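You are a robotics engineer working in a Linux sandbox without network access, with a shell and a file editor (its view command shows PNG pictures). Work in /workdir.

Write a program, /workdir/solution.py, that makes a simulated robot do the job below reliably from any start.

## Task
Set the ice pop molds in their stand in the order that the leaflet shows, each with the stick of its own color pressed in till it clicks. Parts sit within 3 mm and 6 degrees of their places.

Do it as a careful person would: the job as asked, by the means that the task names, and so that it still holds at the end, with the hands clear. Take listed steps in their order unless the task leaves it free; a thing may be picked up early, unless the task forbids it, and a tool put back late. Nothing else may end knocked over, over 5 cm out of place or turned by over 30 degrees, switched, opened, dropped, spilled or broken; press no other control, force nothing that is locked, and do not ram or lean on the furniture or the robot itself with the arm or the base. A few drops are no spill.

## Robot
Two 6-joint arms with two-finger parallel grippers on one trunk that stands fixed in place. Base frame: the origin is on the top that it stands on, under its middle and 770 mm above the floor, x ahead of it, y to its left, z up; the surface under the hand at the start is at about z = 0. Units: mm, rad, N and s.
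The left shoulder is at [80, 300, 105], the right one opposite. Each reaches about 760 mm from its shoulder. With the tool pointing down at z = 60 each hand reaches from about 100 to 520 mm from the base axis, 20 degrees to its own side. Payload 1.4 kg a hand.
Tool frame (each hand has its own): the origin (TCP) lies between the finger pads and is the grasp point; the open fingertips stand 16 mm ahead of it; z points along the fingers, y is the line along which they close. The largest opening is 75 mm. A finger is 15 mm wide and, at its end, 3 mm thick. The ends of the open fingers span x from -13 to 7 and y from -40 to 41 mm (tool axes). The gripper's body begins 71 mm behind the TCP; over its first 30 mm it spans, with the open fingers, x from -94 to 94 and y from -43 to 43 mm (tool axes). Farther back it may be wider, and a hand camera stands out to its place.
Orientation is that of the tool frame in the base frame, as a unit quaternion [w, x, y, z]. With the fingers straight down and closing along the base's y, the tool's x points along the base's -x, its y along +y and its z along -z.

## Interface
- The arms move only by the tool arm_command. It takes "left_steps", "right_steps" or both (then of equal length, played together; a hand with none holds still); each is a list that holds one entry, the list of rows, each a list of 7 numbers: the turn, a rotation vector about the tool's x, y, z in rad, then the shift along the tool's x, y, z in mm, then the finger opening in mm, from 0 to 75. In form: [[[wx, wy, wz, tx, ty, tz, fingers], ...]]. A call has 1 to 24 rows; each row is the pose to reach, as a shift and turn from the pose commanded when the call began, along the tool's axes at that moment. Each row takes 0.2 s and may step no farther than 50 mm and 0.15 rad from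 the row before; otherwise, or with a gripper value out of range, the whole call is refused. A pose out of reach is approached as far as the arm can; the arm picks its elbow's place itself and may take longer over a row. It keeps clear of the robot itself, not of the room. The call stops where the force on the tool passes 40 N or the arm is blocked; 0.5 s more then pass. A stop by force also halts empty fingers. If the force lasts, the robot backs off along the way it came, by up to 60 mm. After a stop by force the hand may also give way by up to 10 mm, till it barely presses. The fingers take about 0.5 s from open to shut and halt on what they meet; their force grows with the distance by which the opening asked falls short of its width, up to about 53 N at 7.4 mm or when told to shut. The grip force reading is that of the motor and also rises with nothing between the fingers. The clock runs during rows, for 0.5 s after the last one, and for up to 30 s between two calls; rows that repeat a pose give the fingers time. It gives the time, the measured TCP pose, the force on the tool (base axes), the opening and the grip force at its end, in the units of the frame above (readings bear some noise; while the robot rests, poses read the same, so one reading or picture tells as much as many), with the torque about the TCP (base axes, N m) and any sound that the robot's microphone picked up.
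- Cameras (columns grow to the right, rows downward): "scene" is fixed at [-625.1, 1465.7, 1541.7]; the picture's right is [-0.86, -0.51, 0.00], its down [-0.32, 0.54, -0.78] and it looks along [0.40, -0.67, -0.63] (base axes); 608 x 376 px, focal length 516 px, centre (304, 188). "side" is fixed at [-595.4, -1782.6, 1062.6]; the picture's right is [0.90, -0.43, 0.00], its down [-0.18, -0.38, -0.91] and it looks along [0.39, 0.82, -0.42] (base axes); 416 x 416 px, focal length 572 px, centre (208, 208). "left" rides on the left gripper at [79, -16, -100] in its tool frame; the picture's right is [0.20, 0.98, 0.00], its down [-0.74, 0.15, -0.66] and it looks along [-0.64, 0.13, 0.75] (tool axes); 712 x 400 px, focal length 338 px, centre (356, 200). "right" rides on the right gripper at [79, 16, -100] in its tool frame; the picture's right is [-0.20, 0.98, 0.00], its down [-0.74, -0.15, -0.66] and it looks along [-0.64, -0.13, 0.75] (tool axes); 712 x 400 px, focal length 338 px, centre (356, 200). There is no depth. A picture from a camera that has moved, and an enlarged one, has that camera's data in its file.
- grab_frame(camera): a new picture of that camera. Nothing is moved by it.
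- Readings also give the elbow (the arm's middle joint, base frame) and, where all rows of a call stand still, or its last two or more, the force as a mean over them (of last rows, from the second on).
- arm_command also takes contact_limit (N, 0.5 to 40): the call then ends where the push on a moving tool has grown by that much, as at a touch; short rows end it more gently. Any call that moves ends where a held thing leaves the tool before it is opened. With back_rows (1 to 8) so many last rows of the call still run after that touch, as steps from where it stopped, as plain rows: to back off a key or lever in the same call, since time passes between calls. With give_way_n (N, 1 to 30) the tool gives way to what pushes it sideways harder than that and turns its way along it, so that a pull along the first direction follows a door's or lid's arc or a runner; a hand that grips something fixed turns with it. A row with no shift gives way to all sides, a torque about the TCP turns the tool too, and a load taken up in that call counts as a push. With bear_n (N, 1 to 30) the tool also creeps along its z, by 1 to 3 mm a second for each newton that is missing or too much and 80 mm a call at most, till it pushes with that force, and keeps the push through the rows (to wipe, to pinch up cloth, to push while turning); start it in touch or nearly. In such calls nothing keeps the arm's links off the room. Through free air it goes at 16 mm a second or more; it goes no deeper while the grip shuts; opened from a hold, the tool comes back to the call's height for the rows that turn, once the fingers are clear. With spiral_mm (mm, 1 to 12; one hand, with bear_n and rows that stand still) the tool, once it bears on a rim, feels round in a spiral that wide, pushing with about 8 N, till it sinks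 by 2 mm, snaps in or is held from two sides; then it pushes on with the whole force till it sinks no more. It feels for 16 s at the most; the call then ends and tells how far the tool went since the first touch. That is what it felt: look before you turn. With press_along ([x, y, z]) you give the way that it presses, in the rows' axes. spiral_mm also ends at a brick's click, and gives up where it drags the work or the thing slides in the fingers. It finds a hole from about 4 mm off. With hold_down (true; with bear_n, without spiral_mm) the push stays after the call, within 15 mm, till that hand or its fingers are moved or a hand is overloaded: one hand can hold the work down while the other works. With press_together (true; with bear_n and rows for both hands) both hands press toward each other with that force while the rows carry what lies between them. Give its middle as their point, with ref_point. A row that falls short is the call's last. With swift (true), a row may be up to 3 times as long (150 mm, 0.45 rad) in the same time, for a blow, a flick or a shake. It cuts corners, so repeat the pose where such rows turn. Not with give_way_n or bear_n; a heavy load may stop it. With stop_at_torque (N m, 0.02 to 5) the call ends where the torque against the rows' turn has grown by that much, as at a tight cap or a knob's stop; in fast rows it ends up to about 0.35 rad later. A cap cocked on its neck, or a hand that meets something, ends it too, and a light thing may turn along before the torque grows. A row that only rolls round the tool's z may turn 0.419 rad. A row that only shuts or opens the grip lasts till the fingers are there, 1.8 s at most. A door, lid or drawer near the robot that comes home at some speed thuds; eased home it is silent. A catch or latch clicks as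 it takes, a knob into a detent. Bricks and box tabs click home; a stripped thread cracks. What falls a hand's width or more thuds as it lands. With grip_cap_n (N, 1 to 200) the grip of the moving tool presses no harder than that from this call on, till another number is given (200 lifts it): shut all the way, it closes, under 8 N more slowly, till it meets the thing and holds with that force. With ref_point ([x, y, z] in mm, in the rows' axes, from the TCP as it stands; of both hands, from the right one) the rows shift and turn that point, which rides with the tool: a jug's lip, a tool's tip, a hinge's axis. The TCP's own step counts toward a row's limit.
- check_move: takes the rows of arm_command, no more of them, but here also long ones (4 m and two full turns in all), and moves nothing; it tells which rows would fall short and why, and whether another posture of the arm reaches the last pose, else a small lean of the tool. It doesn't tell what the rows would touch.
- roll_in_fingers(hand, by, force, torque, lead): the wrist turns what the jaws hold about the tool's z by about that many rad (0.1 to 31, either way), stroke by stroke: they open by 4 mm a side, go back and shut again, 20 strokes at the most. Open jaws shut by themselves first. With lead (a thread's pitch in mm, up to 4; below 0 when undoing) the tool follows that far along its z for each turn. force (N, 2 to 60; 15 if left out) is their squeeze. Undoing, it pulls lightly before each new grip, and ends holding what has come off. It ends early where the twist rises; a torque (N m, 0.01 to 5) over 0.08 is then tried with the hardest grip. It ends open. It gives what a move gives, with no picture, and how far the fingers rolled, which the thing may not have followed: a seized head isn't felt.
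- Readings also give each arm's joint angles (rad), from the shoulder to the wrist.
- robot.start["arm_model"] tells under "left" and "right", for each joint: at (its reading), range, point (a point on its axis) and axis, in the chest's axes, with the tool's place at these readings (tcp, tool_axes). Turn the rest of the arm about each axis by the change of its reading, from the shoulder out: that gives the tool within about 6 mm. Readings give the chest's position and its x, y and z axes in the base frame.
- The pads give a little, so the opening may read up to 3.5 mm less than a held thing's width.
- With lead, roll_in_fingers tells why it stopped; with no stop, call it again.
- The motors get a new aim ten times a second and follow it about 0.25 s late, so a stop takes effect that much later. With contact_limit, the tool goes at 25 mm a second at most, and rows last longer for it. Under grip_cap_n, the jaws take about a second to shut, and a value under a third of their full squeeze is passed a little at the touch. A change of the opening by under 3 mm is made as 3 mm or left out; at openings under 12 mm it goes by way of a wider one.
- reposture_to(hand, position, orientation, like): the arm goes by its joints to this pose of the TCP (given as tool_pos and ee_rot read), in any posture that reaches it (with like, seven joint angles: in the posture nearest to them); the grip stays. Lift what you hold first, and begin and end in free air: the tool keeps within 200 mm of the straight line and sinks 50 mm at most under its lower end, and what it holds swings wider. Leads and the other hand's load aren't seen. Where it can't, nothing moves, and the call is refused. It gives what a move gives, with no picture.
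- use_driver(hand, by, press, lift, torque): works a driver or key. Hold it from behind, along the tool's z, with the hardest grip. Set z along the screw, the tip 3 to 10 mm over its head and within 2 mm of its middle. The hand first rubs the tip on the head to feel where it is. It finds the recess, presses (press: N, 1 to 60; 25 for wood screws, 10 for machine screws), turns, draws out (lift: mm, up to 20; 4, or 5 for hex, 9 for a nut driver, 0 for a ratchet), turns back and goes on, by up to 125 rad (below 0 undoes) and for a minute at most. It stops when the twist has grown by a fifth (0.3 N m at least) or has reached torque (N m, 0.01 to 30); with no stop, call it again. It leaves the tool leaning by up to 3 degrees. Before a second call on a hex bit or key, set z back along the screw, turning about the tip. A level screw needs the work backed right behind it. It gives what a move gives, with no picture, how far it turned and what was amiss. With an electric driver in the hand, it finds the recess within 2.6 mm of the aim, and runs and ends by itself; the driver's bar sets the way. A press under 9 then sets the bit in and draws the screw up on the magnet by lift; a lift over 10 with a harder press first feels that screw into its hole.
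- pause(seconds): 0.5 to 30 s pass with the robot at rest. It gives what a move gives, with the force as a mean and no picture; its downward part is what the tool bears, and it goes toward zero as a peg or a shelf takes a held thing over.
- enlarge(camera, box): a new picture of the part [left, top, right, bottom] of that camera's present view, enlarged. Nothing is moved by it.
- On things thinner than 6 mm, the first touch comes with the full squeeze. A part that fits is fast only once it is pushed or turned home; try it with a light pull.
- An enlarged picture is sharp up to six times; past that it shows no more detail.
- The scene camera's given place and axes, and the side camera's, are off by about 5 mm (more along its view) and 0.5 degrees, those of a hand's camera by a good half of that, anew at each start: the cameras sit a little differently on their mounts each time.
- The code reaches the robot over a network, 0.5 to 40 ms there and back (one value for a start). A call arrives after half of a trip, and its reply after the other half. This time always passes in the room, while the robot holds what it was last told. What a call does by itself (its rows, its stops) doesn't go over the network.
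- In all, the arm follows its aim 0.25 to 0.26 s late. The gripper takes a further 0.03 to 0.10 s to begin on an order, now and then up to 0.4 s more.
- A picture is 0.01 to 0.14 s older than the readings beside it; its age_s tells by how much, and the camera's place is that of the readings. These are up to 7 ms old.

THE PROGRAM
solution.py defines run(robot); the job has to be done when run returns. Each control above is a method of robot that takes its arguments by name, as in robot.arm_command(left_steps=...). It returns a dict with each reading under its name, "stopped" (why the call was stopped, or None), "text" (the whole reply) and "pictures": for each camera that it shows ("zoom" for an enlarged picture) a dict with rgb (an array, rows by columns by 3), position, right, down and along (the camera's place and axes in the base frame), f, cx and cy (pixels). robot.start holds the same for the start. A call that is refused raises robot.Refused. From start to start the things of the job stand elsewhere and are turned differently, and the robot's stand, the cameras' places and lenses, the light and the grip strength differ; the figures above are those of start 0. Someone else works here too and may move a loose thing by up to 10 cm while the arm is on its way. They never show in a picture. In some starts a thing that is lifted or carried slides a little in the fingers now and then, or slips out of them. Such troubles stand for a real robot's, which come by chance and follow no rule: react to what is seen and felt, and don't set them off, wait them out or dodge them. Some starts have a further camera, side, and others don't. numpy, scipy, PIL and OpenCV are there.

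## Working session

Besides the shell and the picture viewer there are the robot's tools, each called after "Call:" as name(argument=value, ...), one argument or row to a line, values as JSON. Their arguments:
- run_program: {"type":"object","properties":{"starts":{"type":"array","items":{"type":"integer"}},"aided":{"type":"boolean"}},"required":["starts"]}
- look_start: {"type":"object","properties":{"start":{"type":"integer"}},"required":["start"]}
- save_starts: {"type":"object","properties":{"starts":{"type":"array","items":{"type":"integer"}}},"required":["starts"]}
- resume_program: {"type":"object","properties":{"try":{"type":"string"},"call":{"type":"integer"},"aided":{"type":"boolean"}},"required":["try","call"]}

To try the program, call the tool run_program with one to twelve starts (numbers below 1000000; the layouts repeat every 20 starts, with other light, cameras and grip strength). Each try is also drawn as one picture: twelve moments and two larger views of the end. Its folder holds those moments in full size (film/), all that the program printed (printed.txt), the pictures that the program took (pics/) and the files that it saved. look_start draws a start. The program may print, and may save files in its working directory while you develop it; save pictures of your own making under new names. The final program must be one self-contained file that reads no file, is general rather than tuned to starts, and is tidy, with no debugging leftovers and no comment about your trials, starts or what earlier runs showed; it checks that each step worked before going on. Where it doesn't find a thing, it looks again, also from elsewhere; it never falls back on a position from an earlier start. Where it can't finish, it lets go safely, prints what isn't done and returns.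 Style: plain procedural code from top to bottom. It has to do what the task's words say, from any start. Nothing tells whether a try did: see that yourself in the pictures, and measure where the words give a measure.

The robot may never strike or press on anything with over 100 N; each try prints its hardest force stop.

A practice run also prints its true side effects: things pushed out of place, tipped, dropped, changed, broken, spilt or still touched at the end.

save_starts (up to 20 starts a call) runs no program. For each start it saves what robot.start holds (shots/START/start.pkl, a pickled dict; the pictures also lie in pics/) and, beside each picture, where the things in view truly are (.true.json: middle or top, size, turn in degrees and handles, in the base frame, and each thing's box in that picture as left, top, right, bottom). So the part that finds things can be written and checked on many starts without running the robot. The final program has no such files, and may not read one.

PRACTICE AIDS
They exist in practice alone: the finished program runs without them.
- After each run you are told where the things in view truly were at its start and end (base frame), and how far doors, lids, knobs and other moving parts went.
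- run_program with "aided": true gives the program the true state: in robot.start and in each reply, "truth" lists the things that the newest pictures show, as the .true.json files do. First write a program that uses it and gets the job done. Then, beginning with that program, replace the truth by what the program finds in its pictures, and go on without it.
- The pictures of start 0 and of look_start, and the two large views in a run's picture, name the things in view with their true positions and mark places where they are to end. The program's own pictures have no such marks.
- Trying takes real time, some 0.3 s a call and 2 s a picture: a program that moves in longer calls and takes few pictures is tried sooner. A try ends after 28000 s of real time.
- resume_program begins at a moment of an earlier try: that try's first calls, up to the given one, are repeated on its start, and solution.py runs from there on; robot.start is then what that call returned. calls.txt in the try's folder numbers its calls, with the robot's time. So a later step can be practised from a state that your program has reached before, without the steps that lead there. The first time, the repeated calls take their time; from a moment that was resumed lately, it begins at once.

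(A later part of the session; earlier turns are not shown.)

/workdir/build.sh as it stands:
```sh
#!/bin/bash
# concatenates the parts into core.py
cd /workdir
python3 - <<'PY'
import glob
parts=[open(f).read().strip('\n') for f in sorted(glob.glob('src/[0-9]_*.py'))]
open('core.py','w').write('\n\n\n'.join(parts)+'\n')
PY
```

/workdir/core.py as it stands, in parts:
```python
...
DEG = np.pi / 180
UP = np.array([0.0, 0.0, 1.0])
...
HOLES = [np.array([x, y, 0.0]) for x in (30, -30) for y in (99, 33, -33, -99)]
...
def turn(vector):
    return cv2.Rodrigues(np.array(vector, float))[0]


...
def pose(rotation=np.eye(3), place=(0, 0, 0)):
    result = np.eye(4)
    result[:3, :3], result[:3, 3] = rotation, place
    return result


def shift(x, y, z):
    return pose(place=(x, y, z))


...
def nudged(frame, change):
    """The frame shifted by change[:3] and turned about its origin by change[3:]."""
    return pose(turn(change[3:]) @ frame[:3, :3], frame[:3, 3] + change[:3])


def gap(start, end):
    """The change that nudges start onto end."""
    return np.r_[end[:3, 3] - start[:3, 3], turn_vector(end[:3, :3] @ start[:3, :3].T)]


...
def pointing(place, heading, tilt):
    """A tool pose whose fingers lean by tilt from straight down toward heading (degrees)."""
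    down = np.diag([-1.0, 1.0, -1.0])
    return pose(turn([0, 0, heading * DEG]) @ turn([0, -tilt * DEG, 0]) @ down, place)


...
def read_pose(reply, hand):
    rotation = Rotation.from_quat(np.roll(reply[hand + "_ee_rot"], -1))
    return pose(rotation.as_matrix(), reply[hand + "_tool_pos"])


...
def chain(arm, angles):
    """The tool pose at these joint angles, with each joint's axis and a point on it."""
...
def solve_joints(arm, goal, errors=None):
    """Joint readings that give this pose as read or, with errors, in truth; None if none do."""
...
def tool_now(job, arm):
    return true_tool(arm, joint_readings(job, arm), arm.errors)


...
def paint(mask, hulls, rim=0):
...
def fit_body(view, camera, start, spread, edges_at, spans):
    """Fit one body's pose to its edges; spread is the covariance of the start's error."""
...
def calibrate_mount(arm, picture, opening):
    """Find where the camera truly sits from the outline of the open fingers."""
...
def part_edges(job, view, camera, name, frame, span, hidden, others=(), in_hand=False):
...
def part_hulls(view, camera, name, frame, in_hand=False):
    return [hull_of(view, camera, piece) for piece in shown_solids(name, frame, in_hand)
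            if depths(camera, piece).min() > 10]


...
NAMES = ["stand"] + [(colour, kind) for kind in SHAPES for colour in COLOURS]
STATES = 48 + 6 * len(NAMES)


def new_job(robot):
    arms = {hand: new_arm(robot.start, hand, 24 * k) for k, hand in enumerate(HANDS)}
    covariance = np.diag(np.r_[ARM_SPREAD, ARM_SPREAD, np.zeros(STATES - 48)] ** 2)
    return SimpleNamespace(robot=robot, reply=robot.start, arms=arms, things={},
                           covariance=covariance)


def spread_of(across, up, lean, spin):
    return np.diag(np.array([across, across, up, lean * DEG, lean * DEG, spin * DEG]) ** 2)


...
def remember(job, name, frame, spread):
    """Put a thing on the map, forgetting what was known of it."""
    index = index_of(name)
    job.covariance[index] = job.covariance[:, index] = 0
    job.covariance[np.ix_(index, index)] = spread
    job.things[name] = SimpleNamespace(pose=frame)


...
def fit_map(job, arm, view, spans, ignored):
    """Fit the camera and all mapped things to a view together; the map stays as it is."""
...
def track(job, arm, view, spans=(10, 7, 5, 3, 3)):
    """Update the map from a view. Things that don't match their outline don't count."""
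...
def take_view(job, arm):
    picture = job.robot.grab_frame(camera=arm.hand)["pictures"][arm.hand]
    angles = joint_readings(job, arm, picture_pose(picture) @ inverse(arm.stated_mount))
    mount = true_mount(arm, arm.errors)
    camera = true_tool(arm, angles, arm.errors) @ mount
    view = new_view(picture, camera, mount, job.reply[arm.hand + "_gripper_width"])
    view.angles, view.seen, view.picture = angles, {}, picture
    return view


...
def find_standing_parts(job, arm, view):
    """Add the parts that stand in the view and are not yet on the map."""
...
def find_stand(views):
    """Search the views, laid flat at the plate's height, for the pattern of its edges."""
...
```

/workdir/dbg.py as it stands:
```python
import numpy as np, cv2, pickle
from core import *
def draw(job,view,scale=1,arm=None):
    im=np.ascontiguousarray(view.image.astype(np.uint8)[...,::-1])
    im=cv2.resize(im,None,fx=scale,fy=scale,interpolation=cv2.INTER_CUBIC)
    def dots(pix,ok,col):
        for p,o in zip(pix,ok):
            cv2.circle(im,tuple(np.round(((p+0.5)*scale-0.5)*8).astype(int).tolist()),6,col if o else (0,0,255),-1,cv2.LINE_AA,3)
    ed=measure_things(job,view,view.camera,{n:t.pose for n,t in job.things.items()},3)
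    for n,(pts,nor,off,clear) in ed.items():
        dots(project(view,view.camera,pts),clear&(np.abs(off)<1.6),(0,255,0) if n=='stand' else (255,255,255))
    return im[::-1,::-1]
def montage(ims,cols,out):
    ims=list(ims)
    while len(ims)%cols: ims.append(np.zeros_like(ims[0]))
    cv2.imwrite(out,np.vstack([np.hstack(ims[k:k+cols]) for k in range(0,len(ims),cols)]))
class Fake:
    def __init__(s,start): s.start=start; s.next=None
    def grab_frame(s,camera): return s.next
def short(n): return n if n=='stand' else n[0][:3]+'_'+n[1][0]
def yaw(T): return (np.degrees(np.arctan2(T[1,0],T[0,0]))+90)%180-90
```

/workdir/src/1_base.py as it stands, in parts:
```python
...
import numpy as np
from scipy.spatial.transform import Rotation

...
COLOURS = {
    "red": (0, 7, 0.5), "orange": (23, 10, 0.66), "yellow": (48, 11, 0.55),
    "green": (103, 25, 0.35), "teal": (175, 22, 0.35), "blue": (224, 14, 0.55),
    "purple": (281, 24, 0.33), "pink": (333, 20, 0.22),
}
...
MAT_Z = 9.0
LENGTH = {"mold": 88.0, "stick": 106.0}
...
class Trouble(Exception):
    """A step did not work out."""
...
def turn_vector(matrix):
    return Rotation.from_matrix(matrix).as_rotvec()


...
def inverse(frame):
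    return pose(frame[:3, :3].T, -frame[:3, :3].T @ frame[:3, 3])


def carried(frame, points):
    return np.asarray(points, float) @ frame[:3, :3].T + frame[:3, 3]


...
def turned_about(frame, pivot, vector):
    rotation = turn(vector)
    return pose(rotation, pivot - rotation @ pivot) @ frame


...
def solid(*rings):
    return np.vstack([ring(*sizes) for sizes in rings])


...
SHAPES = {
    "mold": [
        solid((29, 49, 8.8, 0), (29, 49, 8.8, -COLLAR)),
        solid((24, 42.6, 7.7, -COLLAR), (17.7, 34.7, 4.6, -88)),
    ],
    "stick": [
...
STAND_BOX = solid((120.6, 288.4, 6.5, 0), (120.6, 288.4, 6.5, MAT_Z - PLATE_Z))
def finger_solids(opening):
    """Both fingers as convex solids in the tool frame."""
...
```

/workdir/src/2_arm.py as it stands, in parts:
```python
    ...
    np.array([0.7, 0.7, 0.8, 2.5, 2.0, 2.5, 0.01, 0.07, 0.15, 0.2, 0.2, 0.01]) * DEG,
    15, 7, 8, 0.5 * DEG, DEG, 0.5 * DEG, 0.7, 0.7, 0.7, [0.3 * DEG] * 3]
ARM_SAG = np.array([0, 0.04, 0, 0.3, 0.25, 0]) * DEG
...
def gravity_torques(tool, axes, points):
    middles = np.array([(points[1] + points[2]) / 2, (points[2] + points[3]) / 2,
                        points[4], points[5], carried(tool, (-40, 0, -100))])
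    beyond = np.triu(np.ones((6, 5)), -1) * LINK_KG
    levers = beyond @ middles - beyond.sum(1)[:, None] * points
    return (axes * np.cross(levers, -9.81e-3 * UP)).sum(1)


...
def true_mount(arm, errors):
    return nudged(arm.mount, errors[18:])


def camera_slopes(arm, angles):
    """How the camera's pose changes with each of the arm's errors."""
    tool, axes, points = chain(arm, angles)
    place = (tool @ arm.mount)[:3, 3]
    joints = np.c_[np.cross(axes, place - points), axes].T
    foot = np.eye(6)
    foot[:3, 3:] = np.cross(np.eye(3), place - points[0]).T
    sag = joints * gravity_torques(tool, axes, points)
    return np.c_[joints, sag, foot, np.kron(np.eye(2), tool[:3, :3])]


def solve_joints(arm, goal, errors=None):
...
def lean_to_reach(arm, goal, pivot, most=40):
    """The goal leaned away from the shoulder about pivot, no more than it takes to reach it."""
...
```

```bash
cd /workdir; python3 - <<'EOF'
import re
p='src/2_arm.py'; s=open(p).read()
s=s.replace("""    15, 7, 8, 0.5 * DEG, DEG, 0.5 * DEG, 0.7, 0.7, 0.7, [0.3 * DEG] * 3]""","""    15, 7, 8, 0.5 * DEG, DEG, 0.5 * DEG, 0.3, 0.3, 0.3, [0.35 * DEG] * 3]""")
s=s.replace("""    return nudged(arm.mount, errors[18:])""","""    return pose(turn(errors[21:]), errors[18:21]) @ arm.mount""")
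s=s.replace("""    sag = joints * gravity_torques(tool, axes, points)
    return np.c_[joints, sag, foot, np.kron(np.eye(2), tool[:3, :3])]""","""    sag = joints * gravity_torques(tool, axes, points)
    mount = np.kron(np.eye(2), tool[:3, :3])
    mount[:3, 3:] = np.cross(tool[:3, :3].T, place - tool[:3, 3]).T
    return np.c_[joints, sag, foot, mount]""")
open(p,'w').write(s)
EOF
./build.sh; python3 t12.py 6 | tail -34 | cut -c1-150
cat > t13.py <<'EOF'
from dbg import *
st=pickle.load(open(f'shots/1/start.pkl','rb'))
job=new_job(Fake(st))
GR={'mold':((0,0,-5),(-1.5,0,7)),'stick':((0,0,-14),(-2,0,4))}
def grip(kind,h,t):
    R=pointing((0,0,0),h,t)[:3,:3]; return pose(R,np.array(GR[kind][0])-R@GR[kind][1])
for kind,hand,top,L in (('mold','left',113,88),('stick','right',146,65)):
    arm=job.arms[hand]
    for head in (0,-90*arm.side):
        print(kind,head)
        places=[np.array([325,10,top])+h for h in HOLES]+[np.array([x,y*arm.side,97 if kind=='mold' else 119]) for x,y in ((237,230),(237,380),(393,230),(393,380))]
        for p in places:
            out=[]
            for t in range(10,56,5):
                T=shift(*p)@grip(kind,head,t)
                res=[]
                for dz in (0,L/2,L+10):
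                    G=shift(0,0,dz)@T
                    piv=np.array([p[0],p[1],95 if kind=='mold' else 105])
                    Lp=lean_to_reach(arm,G,piv)
                    res.append('--' if Lp is None else '%2d'%round(np.linalg.norm(gap(G,Lp)[3:])/DEG))
                out.append('%d:'%t+'/'.join(res))
            print(p,'  '.join(out))
EOF
time python3 t13.py
```

```text
[ 0.19  0.81 -0.3   1.37  1.2  -2.06  0.    0.05  0.04  0.42  0.44 -0.  ] [ 7.26 -4.07  0.03] [-0.54 -1.12 -0.1 ] [ 0.6  -0.06 -0.19] [-0.4   0.49  0.
found [332.  12.  95.] 0.0 0.55
found [332.  12.  95.] 0.0 0.54
found [332.  12.  95.] 0.0 0.56
right 12 0.66 [326.2    8.93  96.95] 0.04 [-0.17  0.02  0.17 -0.04  0.28  0.01] {'pur_s': (0.69, 67), 'stand': (0.95, 334)}
right 13 0.11 [326.38   9.    96.72] 0.06 [-0.5   0.05  0.35  0.1   0.2   0.12] {'pur_s': (0.56, 25), 'stand': (0.96, 269)}
right 14 0.11 [326.36   9.09  96.64] 0.05 [-0.04 -0.48  0.15 -0.13  0.09 -0.03] {'pur_s': (0.59, 32), 'stand': (0.95, 260)}
right 15 0.08 [326.39   9.18  96.53] 0.05 [-0.4   0.03  0.15 -0.22  0.17 -0.11] {'stand': (0.85, 323)}
right 16 0.11 [326.32   9.2   96.49] 0.01 [-0.18  0.13  0.2  -0.13  0.07  0.3 ] {'gre_m': (0.8, 56), 'stand': (0.88, 333)}
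right 17 0.09 [326.31   9.18  96.43] 0.02 [ 0.12 -0.49  0.39 -0.18  0.07 -0.16] {'gre_m': (0.89, 38), 'red_m': (0.75, 24), 'stand': (0.92, 257)}
right 18 0.1 [326.3    9.2   96.39] 0.01 [-0.03 -0.04 -0.02 -0.16  0.1   0.07] {'gre_m': (0.83, 60), 'red_m': (0.89, 18), 'blu_m': (0.76, 29), 'stand'
right 19 0.09 [326.34   9.23  96.34] 0.03 [-0.13  0.67  0.14 -0.03  0.04  0.08] {'gre_m': (0.85, 59), 'red_m': (0.77, 31), 'blu_m': (0.75, 28), 'stand
right 20 0.13 [326.46   9.35  96.  ] 0.09 [ 0.89 -0.39  0.04 -0.21  0.11  0.05] {'yel_s': (0.91, 22), 'pur_s': (0.74, 69), 'red_m': (0.92, 53), 'blu_m
right 21 0.21 [326.67   9.63  95.92] 0.2 [-0.16 -0.81 -0.15 -0.1  -0.    0.42] {'tea_s': (0.97, 67), 'yel_s': (0.63, 67), 'pur_s': (0.64, 25), 'ora_s'
right 22 0.19 [326.7    9.65  95.92] 0.22 [ 0.38  0.32 -0.37 -0.02 -0.08 -0.03] {'yel_s': (0.74, 81), 'pur_s': (0.69, 64), 'ora_s': (0.11, 79), 'stand
right 23 0.21 [326.74   9.67  95.86] 0.24 [ 0.92 -0.54 -0.24 -0.04  0.09 -0.05] {'tea_s': (0.71, 14), 'yel_s': (0.74, 81), 'pur_s': (0.85, 61), 'ora_s
right 24 0.19 [326.76   9.68  95.89] 0.25 [ 0.08  0.02  0.58 -0.03  0.17  0.11] {'tea_s': (1.0, 25), 'yel_s': (0.64, 75), 'pur_s': (0.49, 53), 'ora_s'
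[ 0.   -1.1   0.48 -4.73 -0.79  2.6   0.    0.07 -0.01  0.1   0.27 -0.  ] [-16.43  -2.89   1.77] [-0.62 -0.3   0.  ] [-0.65  0.38  0.14] [-0.26  0.45 
red_m [315.84 230.58  96.83] -1.0 0.1
yel_m [393.76 306.6   96.7 ] -0.0 0.1
tea_m [314.67 381.49  97.61] -0.3 0.1
blu_m [394.48 230.77  96.6 ] 0.9 0.2
pin_m [393.36 382.46  96.5 ] -0.6 0.1
gre_m [237.3  229.32  97.04] -0.3 0.2
pur_m [236.55 305.31  97.2 ] 1.1 0.0
ora_m [236.54 381.48  97.01] -0.1 0.0
blu_s [ 320.49 -359.19  119.33] 2.3 1.4
ora_s [ 386.01 -282.2   119.  ] -45.3 0.2
gre_s [ 395.74 -358.66  118.72] -1.1 1.5
red_s [ 239.9  -359.68  119.11] -0.6 1.0
yel_s [ 319.41 -210.73  118.74] 0.6 1.5
tea_s [ 237.97 -211.35  119.42] 0.2 1.0
pur_s [ 393.72 -209.76  119.09] -1.3 1.0
stand [326.76   9.68  95.89] 0.2 0.0
mold 0
[355. 109. 113.] 10: 0/ 0/ 6  15: 0/ 0/ 1  20: 0/ 0/ 0  25: 0/ 0/ 0  30: 0/ 0/ 0  35: 0/ 0/ 0  40: 0/ 0/ 0  45: 0/ 0/ 0  50: 0/ 0/ 0  55: 0/ 0/ 0
[355.  43. 113.] 10: 0/ 0/ 7  15: 0/ 0/ 4  20: 0/ 0/ 1  25: 0/ 0/ 0  30: 0/ 0/ 0  35: 0/ 0/ 0  40: 0/ 0/ 0  45: 0/ 0/ 0  50: 0/ 0/ 0  55: 0/ 0/ 0
[355. -23. 113.] 10: 0/ 4/12  15: 0/ 2/ 9  20: 0/ 0/ 6  25: 0/ 0/ 3  30: 0/ 0/ 0  35: 0/ 0/ 0  40: 0/ 0/ 0  45: 0/ 0/ 0  50: 0/ 0/ 0  55: 0/ 0/ 0
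[355. -89. 113.] 10: 6/10/15  15: 3/ 8/14  20: 0/ 6/10  25: 0/ 3/ 9  30: 0/ 0/ 6  35: 0/ 0/ 5  40: 0/ 0/ 2  45: 0/ 0/ 0  50: 0/ 0/ 0  55: 0/ 0/ 0
[295. 109. 113.] 10: 0/ 0/ 4  15: 0/ 0/ 2  20: 0/ 0/ 0  25: 0/ 0/ 0  30: 0/ 0/ 0  35: 0/ 0/ 0  40: 0/ 0/ 0  45: 0/ 0/ 0  50: 0/ 0/ 0  55: 0/ 0/ 0
[295.  43. 113.] 10: 0/ 0/ 6  15: 0/ 0/ 3  20: 0/ 0/ 0  25: 0/ 0/ 0  30: 0/ 0/ 0  35: 0/ 0/ 0  40: 0/ 0/ 0  45: 0/ 0/ 0  50: 0/ 0/ 0  55: 0/ 0/ 0
[295. -23. 113.] 10: 0/ 1/ 9  15: 0/ 0/ 8  20: 0/ 0/ 5  25: 0/ 0/ 2  30: 0/ 0/ 0  35: 0/ 0/ 0  40: 0/ 0/ 0  45: 0/ 0/ 0  50: 0/ 0/ 0  55: 0/ 0/ 0
[295. -89. 113.] 10: 2/ 7/14  15: 0/ 5/12  20: 0/ 3/ 9  25: 0/ 0/ 8  30: 0/ 0/ 6  35: 0/ 0/ 3  40: 0/ 0/ 1  45: 0/ 0/ 0  50: 0/ 0/ 0  55: 0/ 0/ 0
[237 230  97] 10: 0/ 0/ 1  15: 0/ 0/ 0  20: 0/ 0/ 0  25: 0/ 0/ 0  30: 0/ 0/ 0  35: 0/ 0/ 0  40: 0/ 0/ 0  45: 0/ 0/ 0  50: 0/ 0/ 0  55: 0/ 0/ 0
[237 380  97] 10: 0/ 0/ 2  15: 0/ 0/ 0  20: 0/ 0/ 0  25: 0/ 0/ 0  30: 0/ 0/ 0  35: 0/ 0/ 0  40: 0/ 0/ 0  45: 0/ 0/ 0  50: 0/ 0/ 0  55: 0/ 0/ 0
[393 230  97] 10: 0/ 0/ 2  15: 0/ 0/ 0  20: 0/ 0/ 0  25: 0/ 0/ 0  30: 0/ 0/ 0  35: 0/ 0/ 0  40: 0/ 0/ 0  45: 0/ 0/ 0  50: 0/ 0/ 0  55: 0/ 0/ 0
[393 380  97] 10: 0/ 0/ 1  15: 0/ 0/ 0  20: 0/ 0/ 0  25: 0/ 0/ 0  30: 0/ 0/ 0  35: 0/ 0/ 0  40: 0/ 0/ 0  45: 0/ 0/ 0  50: 0/ 0/ 0  55: 0/ 0/ 0
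mold -90
[355. 109. 113.] 10: 0/ 0/ 8  15: 0/ 0/ 4  20: 0/ 0/ 3  25: 0/ 0/ 2  30: 0/ 0/ 0  35: 0/ 0/ 0  40: 0/ 0/ 0  45: 0/ 0/ 0  50: 0/ 0/ 0  55: 0/ 0/ 0
[355.  43. 113.] 10: 0/ 0/ 9  15: 0/ 0/ 6  20: 0/ 0/ 3  25: 0/ 0/ 0  30: 0/ 0/ 0  35: 0/ 0/ 0  40: 0/ 0/ 0  45: 0/ 0/ 0  50: 0/ 0/ 0  55: 0/ 0/ 0
[355. -23. 113.] 10: 0/ 4/10  15: 0/ 2/ 8  20: 0/ 0/ 5  25: 0/ 0/ 1  30: 0/ 0/ 0  35: 0/ 0/ 0  40: 0/ 0/ 0  45: 0/ 0/ 0  50: 0/ 0/ 0  55: 0/ 0/ 0
[355. -89. 113.] 10: 6/11/15  15: 2/ 6/12  20: 0/ 3/ 9  25: 0/ 0/ 6  30: 0/ 0/ 3  35: 0/ 0/ 0  40: 0/ 0/ 0  45: 0/ 0/ 0  50: 0/ 0/ 0  55: 0/ 0/ 0
[295. 109. 113.] 10: 0/ 0/ 6  15: 0/ 0/ 3  20: 0/ 0/ 0  25: 0/ 0/ 0  30: 0/ 0/ 0  35: 0/ 0/ 0  40: 0/ 0/ 0  45: 0/ 0/ 0  50: 0/ 0/ 0  55: 0/ 0/ 0
[295.  43. 113.] 10: 0/ 0/ 6  15: 0/ 0/ 3  20: 0/ 0/ 0  25: 0/ 0/ 0  30: 0/ 0/ 0  35: 0/ 0/ 0  40: 0/ 0/ 0  45: 0/ 0/ 0  50: 0/ 0/ 0  55: 0/ 0/ 0
[295. -23. 113.] 10: 0/ 0/ 7  15: 0/ 0/ 5  20: 0/ 0/ 1  25: 0/ 0/ 0  30: 0/ 0/ 0  35: 0/ 0/ 0  40: 0/ 0/ 0  45: 0/ 0/ 0  50: 0/ 0/ 0  55: 0/ 0/ 0
[295. -89. 113.] 10: 0/ 6/12  15: 0/ 2/ 9  20: 0/ 0/ 5  25: 0/ 0/ 2  30: 0/ 0/ 0  35: 0/ 0/ 0  40: 0/ 0/ 0  45: 0/ 0/ 0  50: 0/ 0/ 0  55: 0/ 0/ 0
[237 230  97] 10: 0/ 0/11  15: 0/ 0/ 9  20: 0/ 0/ 9  25: 0/ 0/12  30: 0/ 0/--  35: 0/ 0/--  40: 0/ 0/--  45: 0/ 0/--  50: 0/--/--  55: 0/--/--
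[237 380  97] 10: 0/ 3/23  15:--/--/--  20:--/--/--  25:--/--/--  30:--/--/--  35:--/--/--  40:--/--/--  45:--/--/--  50:--/--/--  55:--/--/--
[393 230  97] 10: 0/ 0/ 6  15: 0/ 0/ 6  20: 0/ 0/ 6  25: 0/ 0/ 6  30: 0/ 0/ 6  35: 0/ 0/ 6  40: 0/ 0/ 6  45: 0/ 0/ 8  50: 0/ 0/10  55: 0/ 0/15
[393 380  97] 10: 0/ 0/10  15: 0/ 1/12  20: 0/ 5/14  25: 0/ 6/15  30: 0/--/--  35:--/--/--  40:--/--/--  45:--/--/--  50:--/--/--  55:--/--/--
stick 0
[355. 109. 146.] 10:10/14/18  15: 8/12/15  20: 6/ 9/14  25: 3/ 6/10  30: 0/ 4/ 9  35: 0/ 2/ 6  40: 0/ 0/ 5  45: 0/ 0/ 1  50: 0/ 0/ 0  55: 0/ 0/ 0
[355.  43. 146.] 10: 3/ 7/12  15: 0/ 4/11  20: 0/ 1/ 8  25: 0/ 0/ 4  30: 0/ 0/ 1  35: 0/ 0/ 0  40: 0/ 0/ 0  45: 0/ 0/ 0  50: 0/ 0/ 0  55: 0/ 0/ 0
[355. -23. 146.] 10: 0/ 3/ 9  15: 0/ 0/ 6  20: 0/ 0/ 3  25: 0/ 0/ 0  30: 0/ 0/ 0  35: 0/ 0/ 0  40: 0/ 0/ 0  45: 0/ 0/ 0  50: 0/ 0/ 0  55: 0/ 0/ 0
[355. -89. 146.] 10: 0/ 0/ 6  15: 0/ 0/ 3  20: 0/ 0/ 0  25: 0/ 0/ 0  30: 0/ 0/ 0  35: 0/ 0/ 0  40: 0/ 0/ 0  45: 0/ 0/ 0  50: 0/ 0/ 0  55: 0/ 0/ 0
[295. 109. 146.] 10: 6/10/15  15: 4/ 7/14  20: 1/ 6/10  25: 0/ 5/ 9  30: 0/ 2/ 7  35: 0/ 0/ 5  40: 0/ 0/ 3  45: 0/ 0/ 1  50: 0/ 0/ 0  55: 0/ 0/ 0
[295.  43. 146.] 10: 0/ 4/11  15: 0/ 2/ 8  20: 0/ 0/ 6  25: 0/ 0/ 3  30: 0/ 0/ 2  35: 0/ 0/ 0  40: 0/ 0/ 0  45: 0/ 0/ 0  50: 0/ 0/ 0  55: 0/ 0/ 0
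[295. -23. 146.] 10: 0/ 0/ 7  15: 0/ 0/ 4  20: 0/ 0/ 2  25: 0/ 0/ 0  30: 0/ 0/ 0  35: 0/ 0/ 0  40: 0/ 0/ 0  45: 0/ 0/ 0  50: 0/ 0/ 0  55: 0/ 0/ 0
[295. -89. 146.] 10: 0/ 0/ 4  15: 0/ 0/ 2  20: 0/ 0/ 0  25: 0/ 0/ 0  30: 0/ 0/ 0  35: 0/ 0/ 0  40: 0/ 0/ 0  45: 0/ 0/ 0  50: 0/ 0/ 0  55: 0/ 0/ 0
[ 237 -230  119] 10: 0/ 0/ 0  15: 0/ 0/ 0  20: 0/ 0/ 0  25: 0/ 0/ 0  30: 0/ 0/ 0  35: 0/ 0/ 0  40: 0/ 0/ 0  45: 0/ 0/ 0  50: 0/ 0/ 0  55: 0/ 0/ 0
[ 237 -380  119] 10: 0/ 0/ 0  15: 0/ 0/ 0  20: 0/ 0/ 0  25: 0/ 0/ 0  30: 0/ 0/ 0  35: 0/ 0/ 0  40: 0/ 0/ 0  45: 0/ 0/ 0  50: 0/ 0/ 0  55: 0/ 0/ 0
[ 393 -230  119] 10: 0/ 0/ 0  15: 0/ 0/ 0  20: 0/ 0/ 0  25: 0/ 0/ 0  30: 0/ 0/ 0  35: 0/ 0/ 0  40: 0/ 0/ 0  45: 0/ 0/ 0  50: 0/ 0/ 0  55: 0/ 0/ 0
[ 393 -380  119] 10: 0/ 0/ 0  15: 0/ 0/ 0  20: 0/ 0/ 0  25: 0/ 0/ 0  30: 0/ 0/ 0  35: 0/ 0/ 0  40: 0/ 0/ 0  45: 0/ 0/ 0  50: 0/ 0/ 0  55: 0/ 0/ 0
stick 90
[355. 109. 146.] 10:10/14/16  15: 6/11/14  20: 3/ 6/11  25: 0/ 3/ 7  30: 0/ 0/ 4  35: 0/ 0/ 1  40: 0/ 0/ 0  45: 0/ 0/ 0  50: 0/ 0/ 0  55: 0/ 0/ 0
[355.  43. 146.] 10: 3/ 7/12  15: 0/ 5/ 9  20: 0/ 0/ 6  25: 0/ 0/ 3  30: 0/ 0/ 0  35: 0/ 0/ 0  40: 0/ 0/ 0  45: 0/ 0/ 0  50: 0/ 0/ 0  55: 0/ 0/ 0
[355. -23. 146.] 10: 0/ 3/ 9  15: 0/ 0/ 6  20: 0/ 0/ 3  25: 0/ 0/ 0  30: 0/ 0/ 0  35: 0/ 0/ 0  40: 0/ 0/ 0  45: 0/ 0/ 0  50: 0/ 0/ 0  55: 0/ 0/ 0
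[355. -89. 146.] 10: 0/ 0/ 8  15: 0/ 0/ 4  20: 0/ 0/ 3  25: 0/ 0/ 0  30: 0/ 0/ 0  35: 0/ 0/ 0  40: 0/ 0/ 0  45: 0/ 0/ 0  50: 0/ 0/ 0  55: 0/ 0/ 0
[295. 109. 146.] 10: 6/ 9/13  15: 2/ 6/10  20: 0/ 2/ 6  25: 0/ 0/ 3  30: 0/ 0/ 0  35: 0/ 0/ 0  40: 0/ 0/ 0  45: 0/ 0/ 0  50: 0/ 0/ 0  55: 0/ 0/ 0
[295.  43. 146.] 10: 0/ 3/ 9  15: 0/ 0/ 6  20: 0/ 0/ 1  25: 0/ 0/ 0  30: 0/ 0/ 0  35: 0/ 0/ 0  40: 0/ 0/ 0  45: 0/ 0/ 0  50: 0/ 0/ 0  55: 0/ 0/ 0
[295. -23. 146.] 10: 0/ 0/ 6  15: 0/ 0/ 3  20: 0/ 0/ 0  25: 0/ 0/ 0  30: 0/ 0/ 0  35: 0/ 0/ 0  40: 0/ 0/ 0  45: 0/ 0/ 0  50: 0/ 0/ 0  55: 0/ 0/ 0
[295. -89. 146.] 10: 0/ 0/ 4  15: 0/ 0/ 2  20: 0/ 0/ 0  25: 0/ 0/ 0  30: 0/ 0/ 0  35: 0/ 0/ 0  40: 0/ 0/ 0  45: 0/ 0/ 0  50: 0/ 0/ 0  55: 0/ 0/ 0
[ 237 -230  119] 10: 0/ 0/ 5  15: 0/ 0/ 5  20: 0/ 0/ 4  25: 0/ 0/ 4  30: 0/ 0/ 8  35: 0/ 0/--  40: 0/ 0/--  45: 0/ 0/--  50: 0/--/--  55: 0/--/--
[ 237 -380  119] 10: 0/ 3/16  15:--/--/--  20:--/--/--  25:--/--/--  30:--/--/--  35:--/--/--  40:--/--/--  45:--/--/--  50:--/--/--  55:--/--/--
[ 393 -230  119] 10: 0/ 0/ 5  15: 0/ 0/ 4  20: 0/ 0/ 3  25: 0/ 0/ 3  30: 0/ 0/ 3  35: 0/ 0/ 3  40: 0/ 0/ 5  45: 0/ 0/ 5  50: 0/ 0/ 8  55: 0/ 0/10
[ 393 -380  119] 10: 0/ 0/ 8  15: 0/ 2/ 9  20: 0/ 3/11  25: 0/ 6/14  30: 3/ 9/--  35:--/--/--  40:--/--/--  45:--/--/--  50:--/--/--  55:--/--/--
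real	0m14.028s
user	0m13.868s
sys	0m0.046s
```

```bash
cd /workdir; cat > src/5_move.py <<'EOF'
# ---------------------------------------------------------------- moving

def skin(corners, spacing=7.0):
    """Points on the edges and across the faces of a convex solid."""
    pairs = corners[ConvexHull(corners, qhull_options="QJ").simplices]
    points = [np.linspace(a, b, 2 + int(np.linalg.norm(b - a) / spacing))
              for triangle in pairs for a, b in zip(triangle, np.roll(triangle, 1, axis=0))]
    points = np.vstack([corners, *points])
    return points[np.unique(np.round(points / (spacing / 2)), axis=0, return_index=True)[1]]


def block(low, high):
    return np.array(np.meshgrid(*zip(low, high)), float).reshape(3, -1).T


FINGER_SKIN = np.vstack([skin(piece) for piece in finger_solids(0)[:2]])
BODY_SKIN = np.vstack([skin(block((-94, -43, -101), (60, 43, -71)), 20),
                       skin(block((62, -34, -125), (98, 34, -86)), 14)])
PART_SKINS = {kind: np.vstack([skin(piece) for piece in solids]) for kind, solids in SHAPES.items()}


def hand_points(opening):
    finger = FINGER_SKIN + [0, opening / 2, 0]
    return np.vstack([finger, finger * [1, -1, 1], BODY_SKIN])


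def load_points(arm):
    """Points of the hand and of what it holds, in the tool frame."""
    points = hand_points(arm.opening if arm.held is None else arm.held.width)
    if arm.held is None:
        return points
    return np.vstack([points, carried(arm.held.pose, PART_SKINS[arm.held.name[1]])])


def clearance(job, points, ignored=()):
    """The least distance of the points from the mat and from the mapped things."""
    least = points[:, 2].min() - MAT_Z
    points = points[points[:, 2] < 200]
    for name, thing in job.things.items():
        if name in ignored or not len(points):
            continue
        local = carried(inverse(thing.pose), points)
        for piece in [STAND_BOX] if name == "stand" else SHAPES[name[1]]:
            outside = np.maximum(np.maximum(piece.min(0) - local, local - piece.max(0)), 0)
            least = min(least, np.sqrt((outside ** 2).sum(1).min()))
    return least


def tip_of(arm):
    """The leading point of the hand or of what it holds, in the tool frame."""
    if arm.held is None:
        return np.array([0.0, 0.0, 15.0])
    return carried(arm.held.pose, (0, 0, -LENGTH[arm.held.name[1]]))


def between(start, end, pivot, step=30.0):
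    """Poses after start up to end, along which the tool's point pivot runs straight."""
    way, twist = carried(end, pivot) - carried(start, pivot), gap(start, end)[3:]
    length = np.linalg.norm(way) + np.linalg.norm(twist) * np.linalg.norm(pivot)
    count = int(max(length / step, np.linalg.norm(twist) / 0.11)) + 1
    return [shift(*(share * way)) @ turned_about(start, carried(start, pivot), share * twist)
            for share in np.arange(1, count + 1) / count]


def send(job, arm, rows, **options):
    job.reply = job.robot.arm_command(**{arm.hand + "_steps": [rows]}, **options)


def run_rows(job, arm, frames, **options):
    """Run true tool poses as rows, counted from the pose as it is read; False if stopped."""
    for first in range(0, len(frames), 24):
        start, rows = inverse(read_pose(job.reply, arm.hand)), []
        for frame in frames[first:first + 24]:
            angles = solve_joints(arm, frame, arm.errors)
            if angles is None:
                raise Trouble("a pose is out of reach")
            step = start @ chain(arm, angles)[0]
            rows.append([*turn_vector(step[:3, :3]), *step[:3, 3], arm.opening])
        send(job, arm, np.array(rows).tolist(), **options)
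        if job.reply["stopped"]:
            return False
    return True


def move(job, arm, *goals, step=30.0, **options):
    frames, last = [], tool_now(job, arm)
    for goal in goals:
        frames += between(last, goal, tip_of(arm), step)
        last = goal
    return run_rows(job, arm, frames, **options)


def settle(job, arm, goal, within=0.8):
    """Make up for the joints' friction till the tip is at its goal."""
    for _ in range(5):
        now = tool_now(job, arm)
        miss = np.linalg.norm(carried(goal, tip_of(arm)) - carried(now, tip_of(arm)))
        if miss < within and np.linalg.norm(gap(now, goal)[3:]) < DEG:
            break
        move(job, arm, goal)


def set_fingers(job, arm, opening, **options):
    arm.opening = opening
    send(job, arm, [[0, 0, 0, 0, 0, 0, opening]], **options)


def raised(arm, frame, height):
    """The pose with its tip at this height or above, leaned outward if reach asks for it."""
    frame = shift(0, 0, max(0, height - carried(frame, tip_of(arm))[2])) @ frame
    return lean_to_reach(arm, frame, carried(frame, tip_of(arm)))


def travel(job, arm, goal):
    """Go up, across and down to the goal, high enough to clear all mapped things."""
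    start, points = tool_now(job, arm), load_points(arm)
    lowest = min(carried(frame, tip_of(arm))[2] for frame in (start, goal))
    for height in np.arange(lowest, max(lowest, 200) + 1, 10):
        corners = [raised(arm, frame, height) for frame in (start, goal)]
        if corners[0] is None or corners[1] is None:
            break
        path = [corners[0]] + between(*corners, tip_of(arm), 12)
        if all(clearance(job, carried(frame, points)) > 12 for frame in path):
            needed = [corner for corner, end in zip(corners, (start, goal))
                      if np.abs(corner - end).max() > 0.01]
            if not move(job, arm, *needed, goal):
                raise Trouble("the hand was stopped on its way")
            return
    raise Trouble("there is no free way")
EOF
sed -i 's/^from scipy.spatial.transform import Rotation/from scipy.spatial import ConvexHull\nfrom scipy.spatial.transform import Rotation/' src/1_base.py
cat > src/6_survey.py <<'EOF'
# ---------------------------------------------------------------- the leaflet

def leaflet_blobs(job, view):
    """Colour blobs that are no mapped part: colour, direction (right, up) and angular size."""
    covered = view.hidden.copy()
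    for name, thing in job.things.items():
        if name != "stand":
            paint(covered, part_hulls(view, view.camera, name, thing.pose), 2)
    blobs = []
    for colour in COLOURS:
        mask = ((view.maps[colour] > 0.5) & (covered == 0)).astype(np.uint8)
        for contour in cv2.findContours(mask, cv2.RETR_EXTERNAL, cv2.CHAIN_APPROX_NONE)[0]:
            if 30 < cv2.contourArea(contour) < 4000:
                ways = np.c_[(contour[:, 0] - view.centre) / view.focal, np.ones(len(contour))]
                ways = ways @ view.camera[:3, :3].T
                if ways[:, 0].min() > 0.2:
                    flat = np.c_[-ways[:, 1], ways[:, 2]] / ways[:, :1]
                    moments = cv2.moments(cv2.convexHull(1000 * flat.astype(np.float32)))
                    middle = np.array([moments["m10"], moments["m01"]]) / moments["m00"]
                    blobs.append((colour, middle, np.sqrt(moments["m00"])))
    return blobs


def read_leaflet(job, view):
    """The colours of the leaflet's plan from above, hole by hole, or None."""
    blobs = leaflet_blobs(job, view)
    if len(blobs) < 8:
        return None
    colours, middles, sizes = (np.array(column) for column in zip(*blobs))
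    cells = np.array([(column, row) for row in range(2) for column in range(4)], float)
    best = 0.1, None
    for middle, size in zip(middles, sizes):
        steps = middles - middle
        near = steps[np.abs(np.linalg.norm(steps, axis=1) / size - 1.8) < 0.9]
        for right in near[near[:, 0] > np.abs(near[:, 1])]:
            for down in near[-near[:, 1] > np.abs(near[:, 0])]:
                expected = middle + (cells - [1, 0]) @ [right, down]
                chosen = np.linalg.norm(expected[:, None] - middles, axis=2).argmin(1)
                if len(set(colours[chosen])) < 8:
                    continue
                plane = cv2.findHomography(cells, middles[chosen])[0]
                if plane is not None:
                    fitted = cv2.perspectiveTransform(cells[None], plane)[0]
                    miss = np.abs(fitted - middles[chosen]).max() / size
                    miss += 0.2 * np.abs(np.diff(np.log(sizes[chosen]).reshape(2, 4))).max()
                    if miss < best[0]:
                        best = miss, [str(colour) for colour in colours[chosen]]
    return best[1]
EOF
./build.sh
cat > t14.py <<'EOF'
import sys,time
from dbg import *
for run,s in (('006_start1',1),('006_start6',6),('003_start0',0),('004_start1',1)):
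    st=pickle.load(open(f'shots/{s}/start.pkl','rb'))
    log=pickle.load(open(f'runs/{run}/log.pkl','rb'))
    rob=Fake(st); job=new_job(rob)
    for h,arm in job.arms.items(): calibrate_mount(arm,st['pictures'][h],st[h+'_gripper_width'])
    for h,arm in job.arms.items():
        pics=[r for r in log if h in r.get('pictures',{}) and 'position' in r['pictures'][h]]
        res=[]
        for k,r in enumerate(pics):
            rob.next=r
            if r.get('state'): job.reply=r['state']
            v=take_view(job,arm); t=time.time()
            o=read_leaflet(job,v)
            res.append('-' if o is None else ('ok' if o=='red orange yellow green teal blue purple pink'.split() else str(o)))
        print(run,h,' '.join(f'{k}:{x}' for k,x in enumerate(res)),round(time.time()-t,2))
EOF
python3 t14.py
```

```text
006_start1 left 0:ok 1:- 2:ok 3:- 4:ok 5:- 6:- 7:- 8:- 9:- 10:ok 11:- 12:ok 13:ok 14:ok 15:ok 16:ok 17:- 18:ok 19:ok 20:ok 21:ok 22:ok 23:ok 24:ok 0.0
006_start1 right 0:ok 1:- 2:- 3:- 4:ok 5:- 6:- 7:- 8:- 9:- 10:ok 11:- 12:ok 13:ok 14:ok 15:ok 16:- 17:- 18:ok 19:ok 20:ok 21:ok 22:- 23:ok 24:ok 0.0
006_start6 left 0:- 1:- 2:ok 3:- 4:ok 5:- 6:- 7:- 8:- 9:- 10:ok 11:ok 12:ok 13:ok 14:ok 15:ok 16:ok 17:ok 18:ok 19:ok 20:ok 21:ok 22:- 23:ok 24:- 0.0
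006_start6 right 0:- 1:- 2:- 3:ok 4:ok 5:- 6:- 7:ok 8:ok 9:- 10:ok 11:- 12:ok 13:ok 14:ok 15:ok 16:- 17:ok 18:ok 19:ok 20:ok 21:ok 22:- 23:- 24:ok 0.0
003_start0 left 0:- 1:- 2:- 3:ok 4:- 5:- 0.0
003_start0 right 0:- 1:- 0.0
004_start1 left 0:- 1:ok 2:ok 3:ok 4:ok 0.0
004_start1 right 0:- 1:ok 0.0
```

```bash
cd /workdir; cat >> src/6_survey.py <<'EOF'


# ---------------------------------------------------------------- looking round

# Tool poses to look from, for the left hand: x, y, z, heading and tilt.
LOOKOUTS = [
    (300, 300, 195, 0, 15), (215, 300, 190, 0, 12), (290, 330, 185, -55, 22),
    (270, 140, 200, -60, 20), (270, 60, 195, -15, 20), (300, 300, 195, 0, 20),
]


def look(job, arm, spans=(12, 9, 6, 4, 3, 3)):
    view = take_view(job, arm)
    track(job, arm, view, spans)
    return view


def add_stand(job, arm, views):
    remember(job, "stand", find_stand(views), spread_of(10, 0.5, 0.1, 3))
    share, count = fit_map(job, arm, views[-1], WIDE, ()).seen.get("stand", (0, 0))
    if share < 0.65 or count < 150:
        del job.things["stand"]


def survey(job, arm):
    """Map what this hand's camera finds on its side and in the middle."""
    views = []
    for x, y, z, heading, tilt in LOOKOUTS:
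        goal = pointing((x, arm.side * y, z), arm.side * heading, tilt)
        move(job, arm, raised(arm, goal, 0))
        view = take_view(job, arm)
        views.append(view)
        if "stand" not in job.things and y < 200:
            add_stand(job, arm, views)
        track(job, arm, view, WIDE)
        find_standing_parts(job, arm, view)
        order = read_leaflet(job, view)
        if order:
            job.readings.append(tuple(order))
EOF
python3 - <<'EOF'
p='/workdir/src/4_map.py'; s=open(p).read()
s=s.replace("STATES = 48 + 6 * len(NAMES)\n","STATES = 48 + 6 * len(NAMES)\nWIDE = (26, 22, 17, 12, 8, 5, 3, 3)\n")
s=s.replace("covariance=covariance)\n\n\ndef spread_of","covariance=covariance, readings=[])\n\n\ndef spread_of")
s=s.replace("""    view.angles, view.seen, view.picture = angles, {}, picture
    return view
""","""    view.angles, view.seen, view.mount = angles, {}, mount
    if arm.held is not None:
        view.fingers = view.hidden.copy()
        paint(view.hidden, part_hulls(view, mount, arm.held.name, arm.held.pose, True), 4)
    return view
""")
open(p,'w').write(s)
EOF
cat > src/7_handle.py <<'EOF'
# ---------------------------------------------------------------- taking and placing parts

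# Where on the part's axis it is held, and where that point lies between the pads.
GRIPS = {"mold": (-5.0, (-1.5, 0, 7)), "stick": (-14.0, (-2, 0, 4))}
WIDTH = {"mold": 49.0, "stick": 22.0}
SQUEEZE = {"mold": 18, "stick": 200}


def grip_pose(kind, tilt):
    """The tool's pose in the frame of the part that it holds."""
    height, pad = GRIPS[kind]
    rotation = pointing((0, 0, 0), 0, tilt)[:3, :3]
    return pose(rotation, height * UP - rotation @ pad)


def facing(frame, way):
    """The same part's frame, half turned if that brings its x nearer to this way."""
    return frame if frame[:3, 0] @ way >= 0 else frame @ np.diag([-1.0, -1.0, 1.0, 1.0])


def fit_held(job, arm, view, spread):
    held = arm.held
    alone = SimpleNamespace(things={})

    def edges_at(frame, span):
        return part_edges(alone, view, view.mount, held.name, frame, span, view.fingers, (), True)

    return fit_body(view, view.mount, held.pose, spread, edges_at, (16, 12, 9, 6, 4, 3, 3))
EOF
./build.sh
cat > devhead.py <<'EOF'


# ================================================================ DEV
import pickle as _pickle, traceback as _tb, sys as _sys
np.set_printoptions(precision=1, suppress=True, linewidth=200)
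class Rec:
    def __init__(s, robot):
        s._r = robot; s.start = robot.start; s.Refused = robot.Refused; s.log = []
    def __getattr__(s, name):
        f = getattr(s._r, name)
        def call(**kw):
            try:
                r = f(**kw)
            except s.Refused as e:
                s.log.append((name, kw, ('refused', str(e)))); raise
            c = dict(r)
            if 'pictures' in c:
                c['pictures'] = {k: {a: b for a, b in p.items() if a != 'rgb'} for k, p in c['pictures'].items()}
            s.log.append((name, kw, c))
            return r
        return call
    def save(s):
        _pickle.dump((s.start, s.log), open('log.pkl', 'wb'))
def yaw(T): return (np.degrees(np.arctan2(T[1,0],T[0,0]))+90)%180-90
def fmt(T): return '%s r%s' % (T[:3,3], turn_vector(T[:3,:3])/DEG)
def tru(reply, name):
    t = reply.get('truth') or []
    if isinstance(t, dict): t = t.get('things', [])
    for x in t:
        if x['name'] == '%s ice pop %s' % name: return (x['centre'], x['yaw'], x['tilt'], x['foot_top_z'])
EOF
cat > exp1.py <<'EOF'
def st(job,arm,tag,goal=None):
    r=job.reply;h=arm.hand
    print(len(job.robot.log),tag,'miss',None if goal is None else gap(goal,tool_now(job,arm))*[1,1,1,57,57,57],'F',r[h+'_force'],'w',r[h+'_gripper_width'],r[h+'_finger_force'],r['stopped'],[l for l in r['text'].split('\n') if not l.startswith(('left_','right_','time','chest','left joints','right joints'))])
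def take(job,arm,name,tilt):
    kind=name[1]
    arm.opening=WIDTH[kind]+18
    g=lambda: facing(job.things[name].pose,[1,0,0])@grip_pose(kind,tilt)
    travel(job,arm,shift(-10,0,45)@g()); v=look(job,arm); print(v.seen.get(name))
    move(job,arm,shift(0,0,25)@g(),g(),step=15); st(job,arm,'down',g())
    v=look(job,arm); print(v.seen.get(name))
    for k in range(3):
        move(job,arm,g()); st(job,arm,'settle',g())
    set_fingers(job,arm,0,grip_cap_n=SQUEEZE[kind]); st(job,arm,'closed',g())
    part=facing(job.things.pop(name).pose,[1,0,0])
    arm.held=SimpleNamespace(name=name,pose=inverse(tool_now(job,arm))@part,width=WIDTH[kind])
    print('expected',fmt(arm.held.pose))
    move(job,arm,shift(0,0,45)@tool_now(job,arm),step=15); st(job,arm,'lifted')
    v=take_view(job,arm)
    T,share,count=fit_held(job,arm,v,np.diag(np.array([3,1.5,3,1.5*DEG,6*DEG,1.5*DEG])**2)); print('held',fmt(T),share,count,tru(job.robot.log[-1][2],name), fmt(tool_now(job,arm)@T))
    arm.held.pose=T
def run(robot):
    robot=Rec(robot)
    try:
        job=new_job(robot)
        for h,arm in job.arms.items():
            calibrate_mount(arm,robot.start['pictures'][h],robot.start[h+'_gripper_width'])
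            move(job,arm,pointing((380,300*arm.side,195),0,25))
        for arm in job.arms.values(): survey(job,arm)
        print(len(job.things),set(job.readings),len(job.readings),fmt(job.things['stand'].pose))
        arm=job.arms['left']; name=('red','mold')
        take(job,arm,name,20)
        seat=lambda z: job.things['stand'].pose@shift(*HOLES[0])@shift(0,0,z)@inverse(arm.held.pose)
        travel(job,arm,raised(arm,seat(100),0)); st(job,arm,'hover',seat(100))
        v=take_view(job,arm)
        T,share,count=fit_held(job,arm,v,np.diag(np.array([3,1.5,3,1.5*DEG,6*DEG,1.5*DEG])**2)); print('held',fmt(T),share,count,tru(job.robot.log[-1][2],name), fmt(tool_now(job,arm)@T))
        arm.held.pose=T; track(job,arm,v); print(v.seen.get('stand'))
        for k in range(3):
            move(job,arm,seat(94)); st(job,arm,'settle',seat(94))
        for z in (70,45,25,18):
            move(job,arm,seat(z),step=12); st(job,arm,z,seat(z))
        v=look(job,arm)
        set_fingers(job,arm,57); st(job,arm,'open')
        arm.held=None
        remember(job,name,job.things['stand'].pose@shift(*HOLES[0])@shift(0,0,10),spread_of(1,2,1,1))
        move(job,arm,shift(-10,0,40)@tool_now(job,arm),step=15)
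        v=look(job,arm); print(v.seen.get(name),fmt(inverse(job.things['stand'].pose)@job.things[name].pose),tru(job.robot.log[-1][2],name))
        travel(job,arm,pointing((300,300,195),0,20))
        arm=job.arms['right']; mold=name; name=('red','stick')
        take(job,arm,name,30)
        seat=lambda z: facing(job.things[mold].pose,[1,0,0])@shift(0,0,z)@inverse(arm.held.pose)
        travel(job,arm,raised(arm,seat(120),0)); st(job,arm,'hover',seat(120))
        v=take_view(job,arm)
        T,share,count=fit_held(job,arm,v,np.diag(np.array([3,1.5,3,1.5*DEG,6*DEG,1.5*DEG])**2)); print('held',fmt(T),share,count,tru(job.robot.log[-1][2],name), fmt(tool_now(job,arm)@T))
        arm.held.pose=T; track(job,arm,v); print(v.seen.get('stand'),v.seen.get(mold))
        job.robot.enlarge(camera='right',box=[220,0,500,210])
        for z in (110,90,70,56):
            g=lean_to_reach(arm,seat(z),job.things[mold].pose[:3,3])
            move(job,arm,g,step=12); st(job,arm,z,g)
        move(job,arm,g); st(job,arm,z,g)
        v=look(job,arm)
        job.robot.enlarge(camera='right',box=[220,0,500,210])
        for z in (50,47,44,41,38,35,32):
            g=seat(z)
            move(job,arm,g,step=12); st(job,arm,z,g)
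            if 'click' in job.reply['text'] or job.reply['stopped']: break
        v=look(job,arm)
        set_fingers(job,arm,45); st(job,arm,'open')
        arm.held=None
        move(job,arm,raised(arm,shift(-25,-20,30)@tool_now(job,arm),0),step=15)
        v=look(job,arm); print(tru(job.robot.log[-1][2],name))
    except Exception: _tb.print_exc(file=_sys.stdout)
    robot.save()
EOF
cat core.py devhead.py exp1.py > solution.py; python3 -c "import solution"
```

```text
(no output)
```

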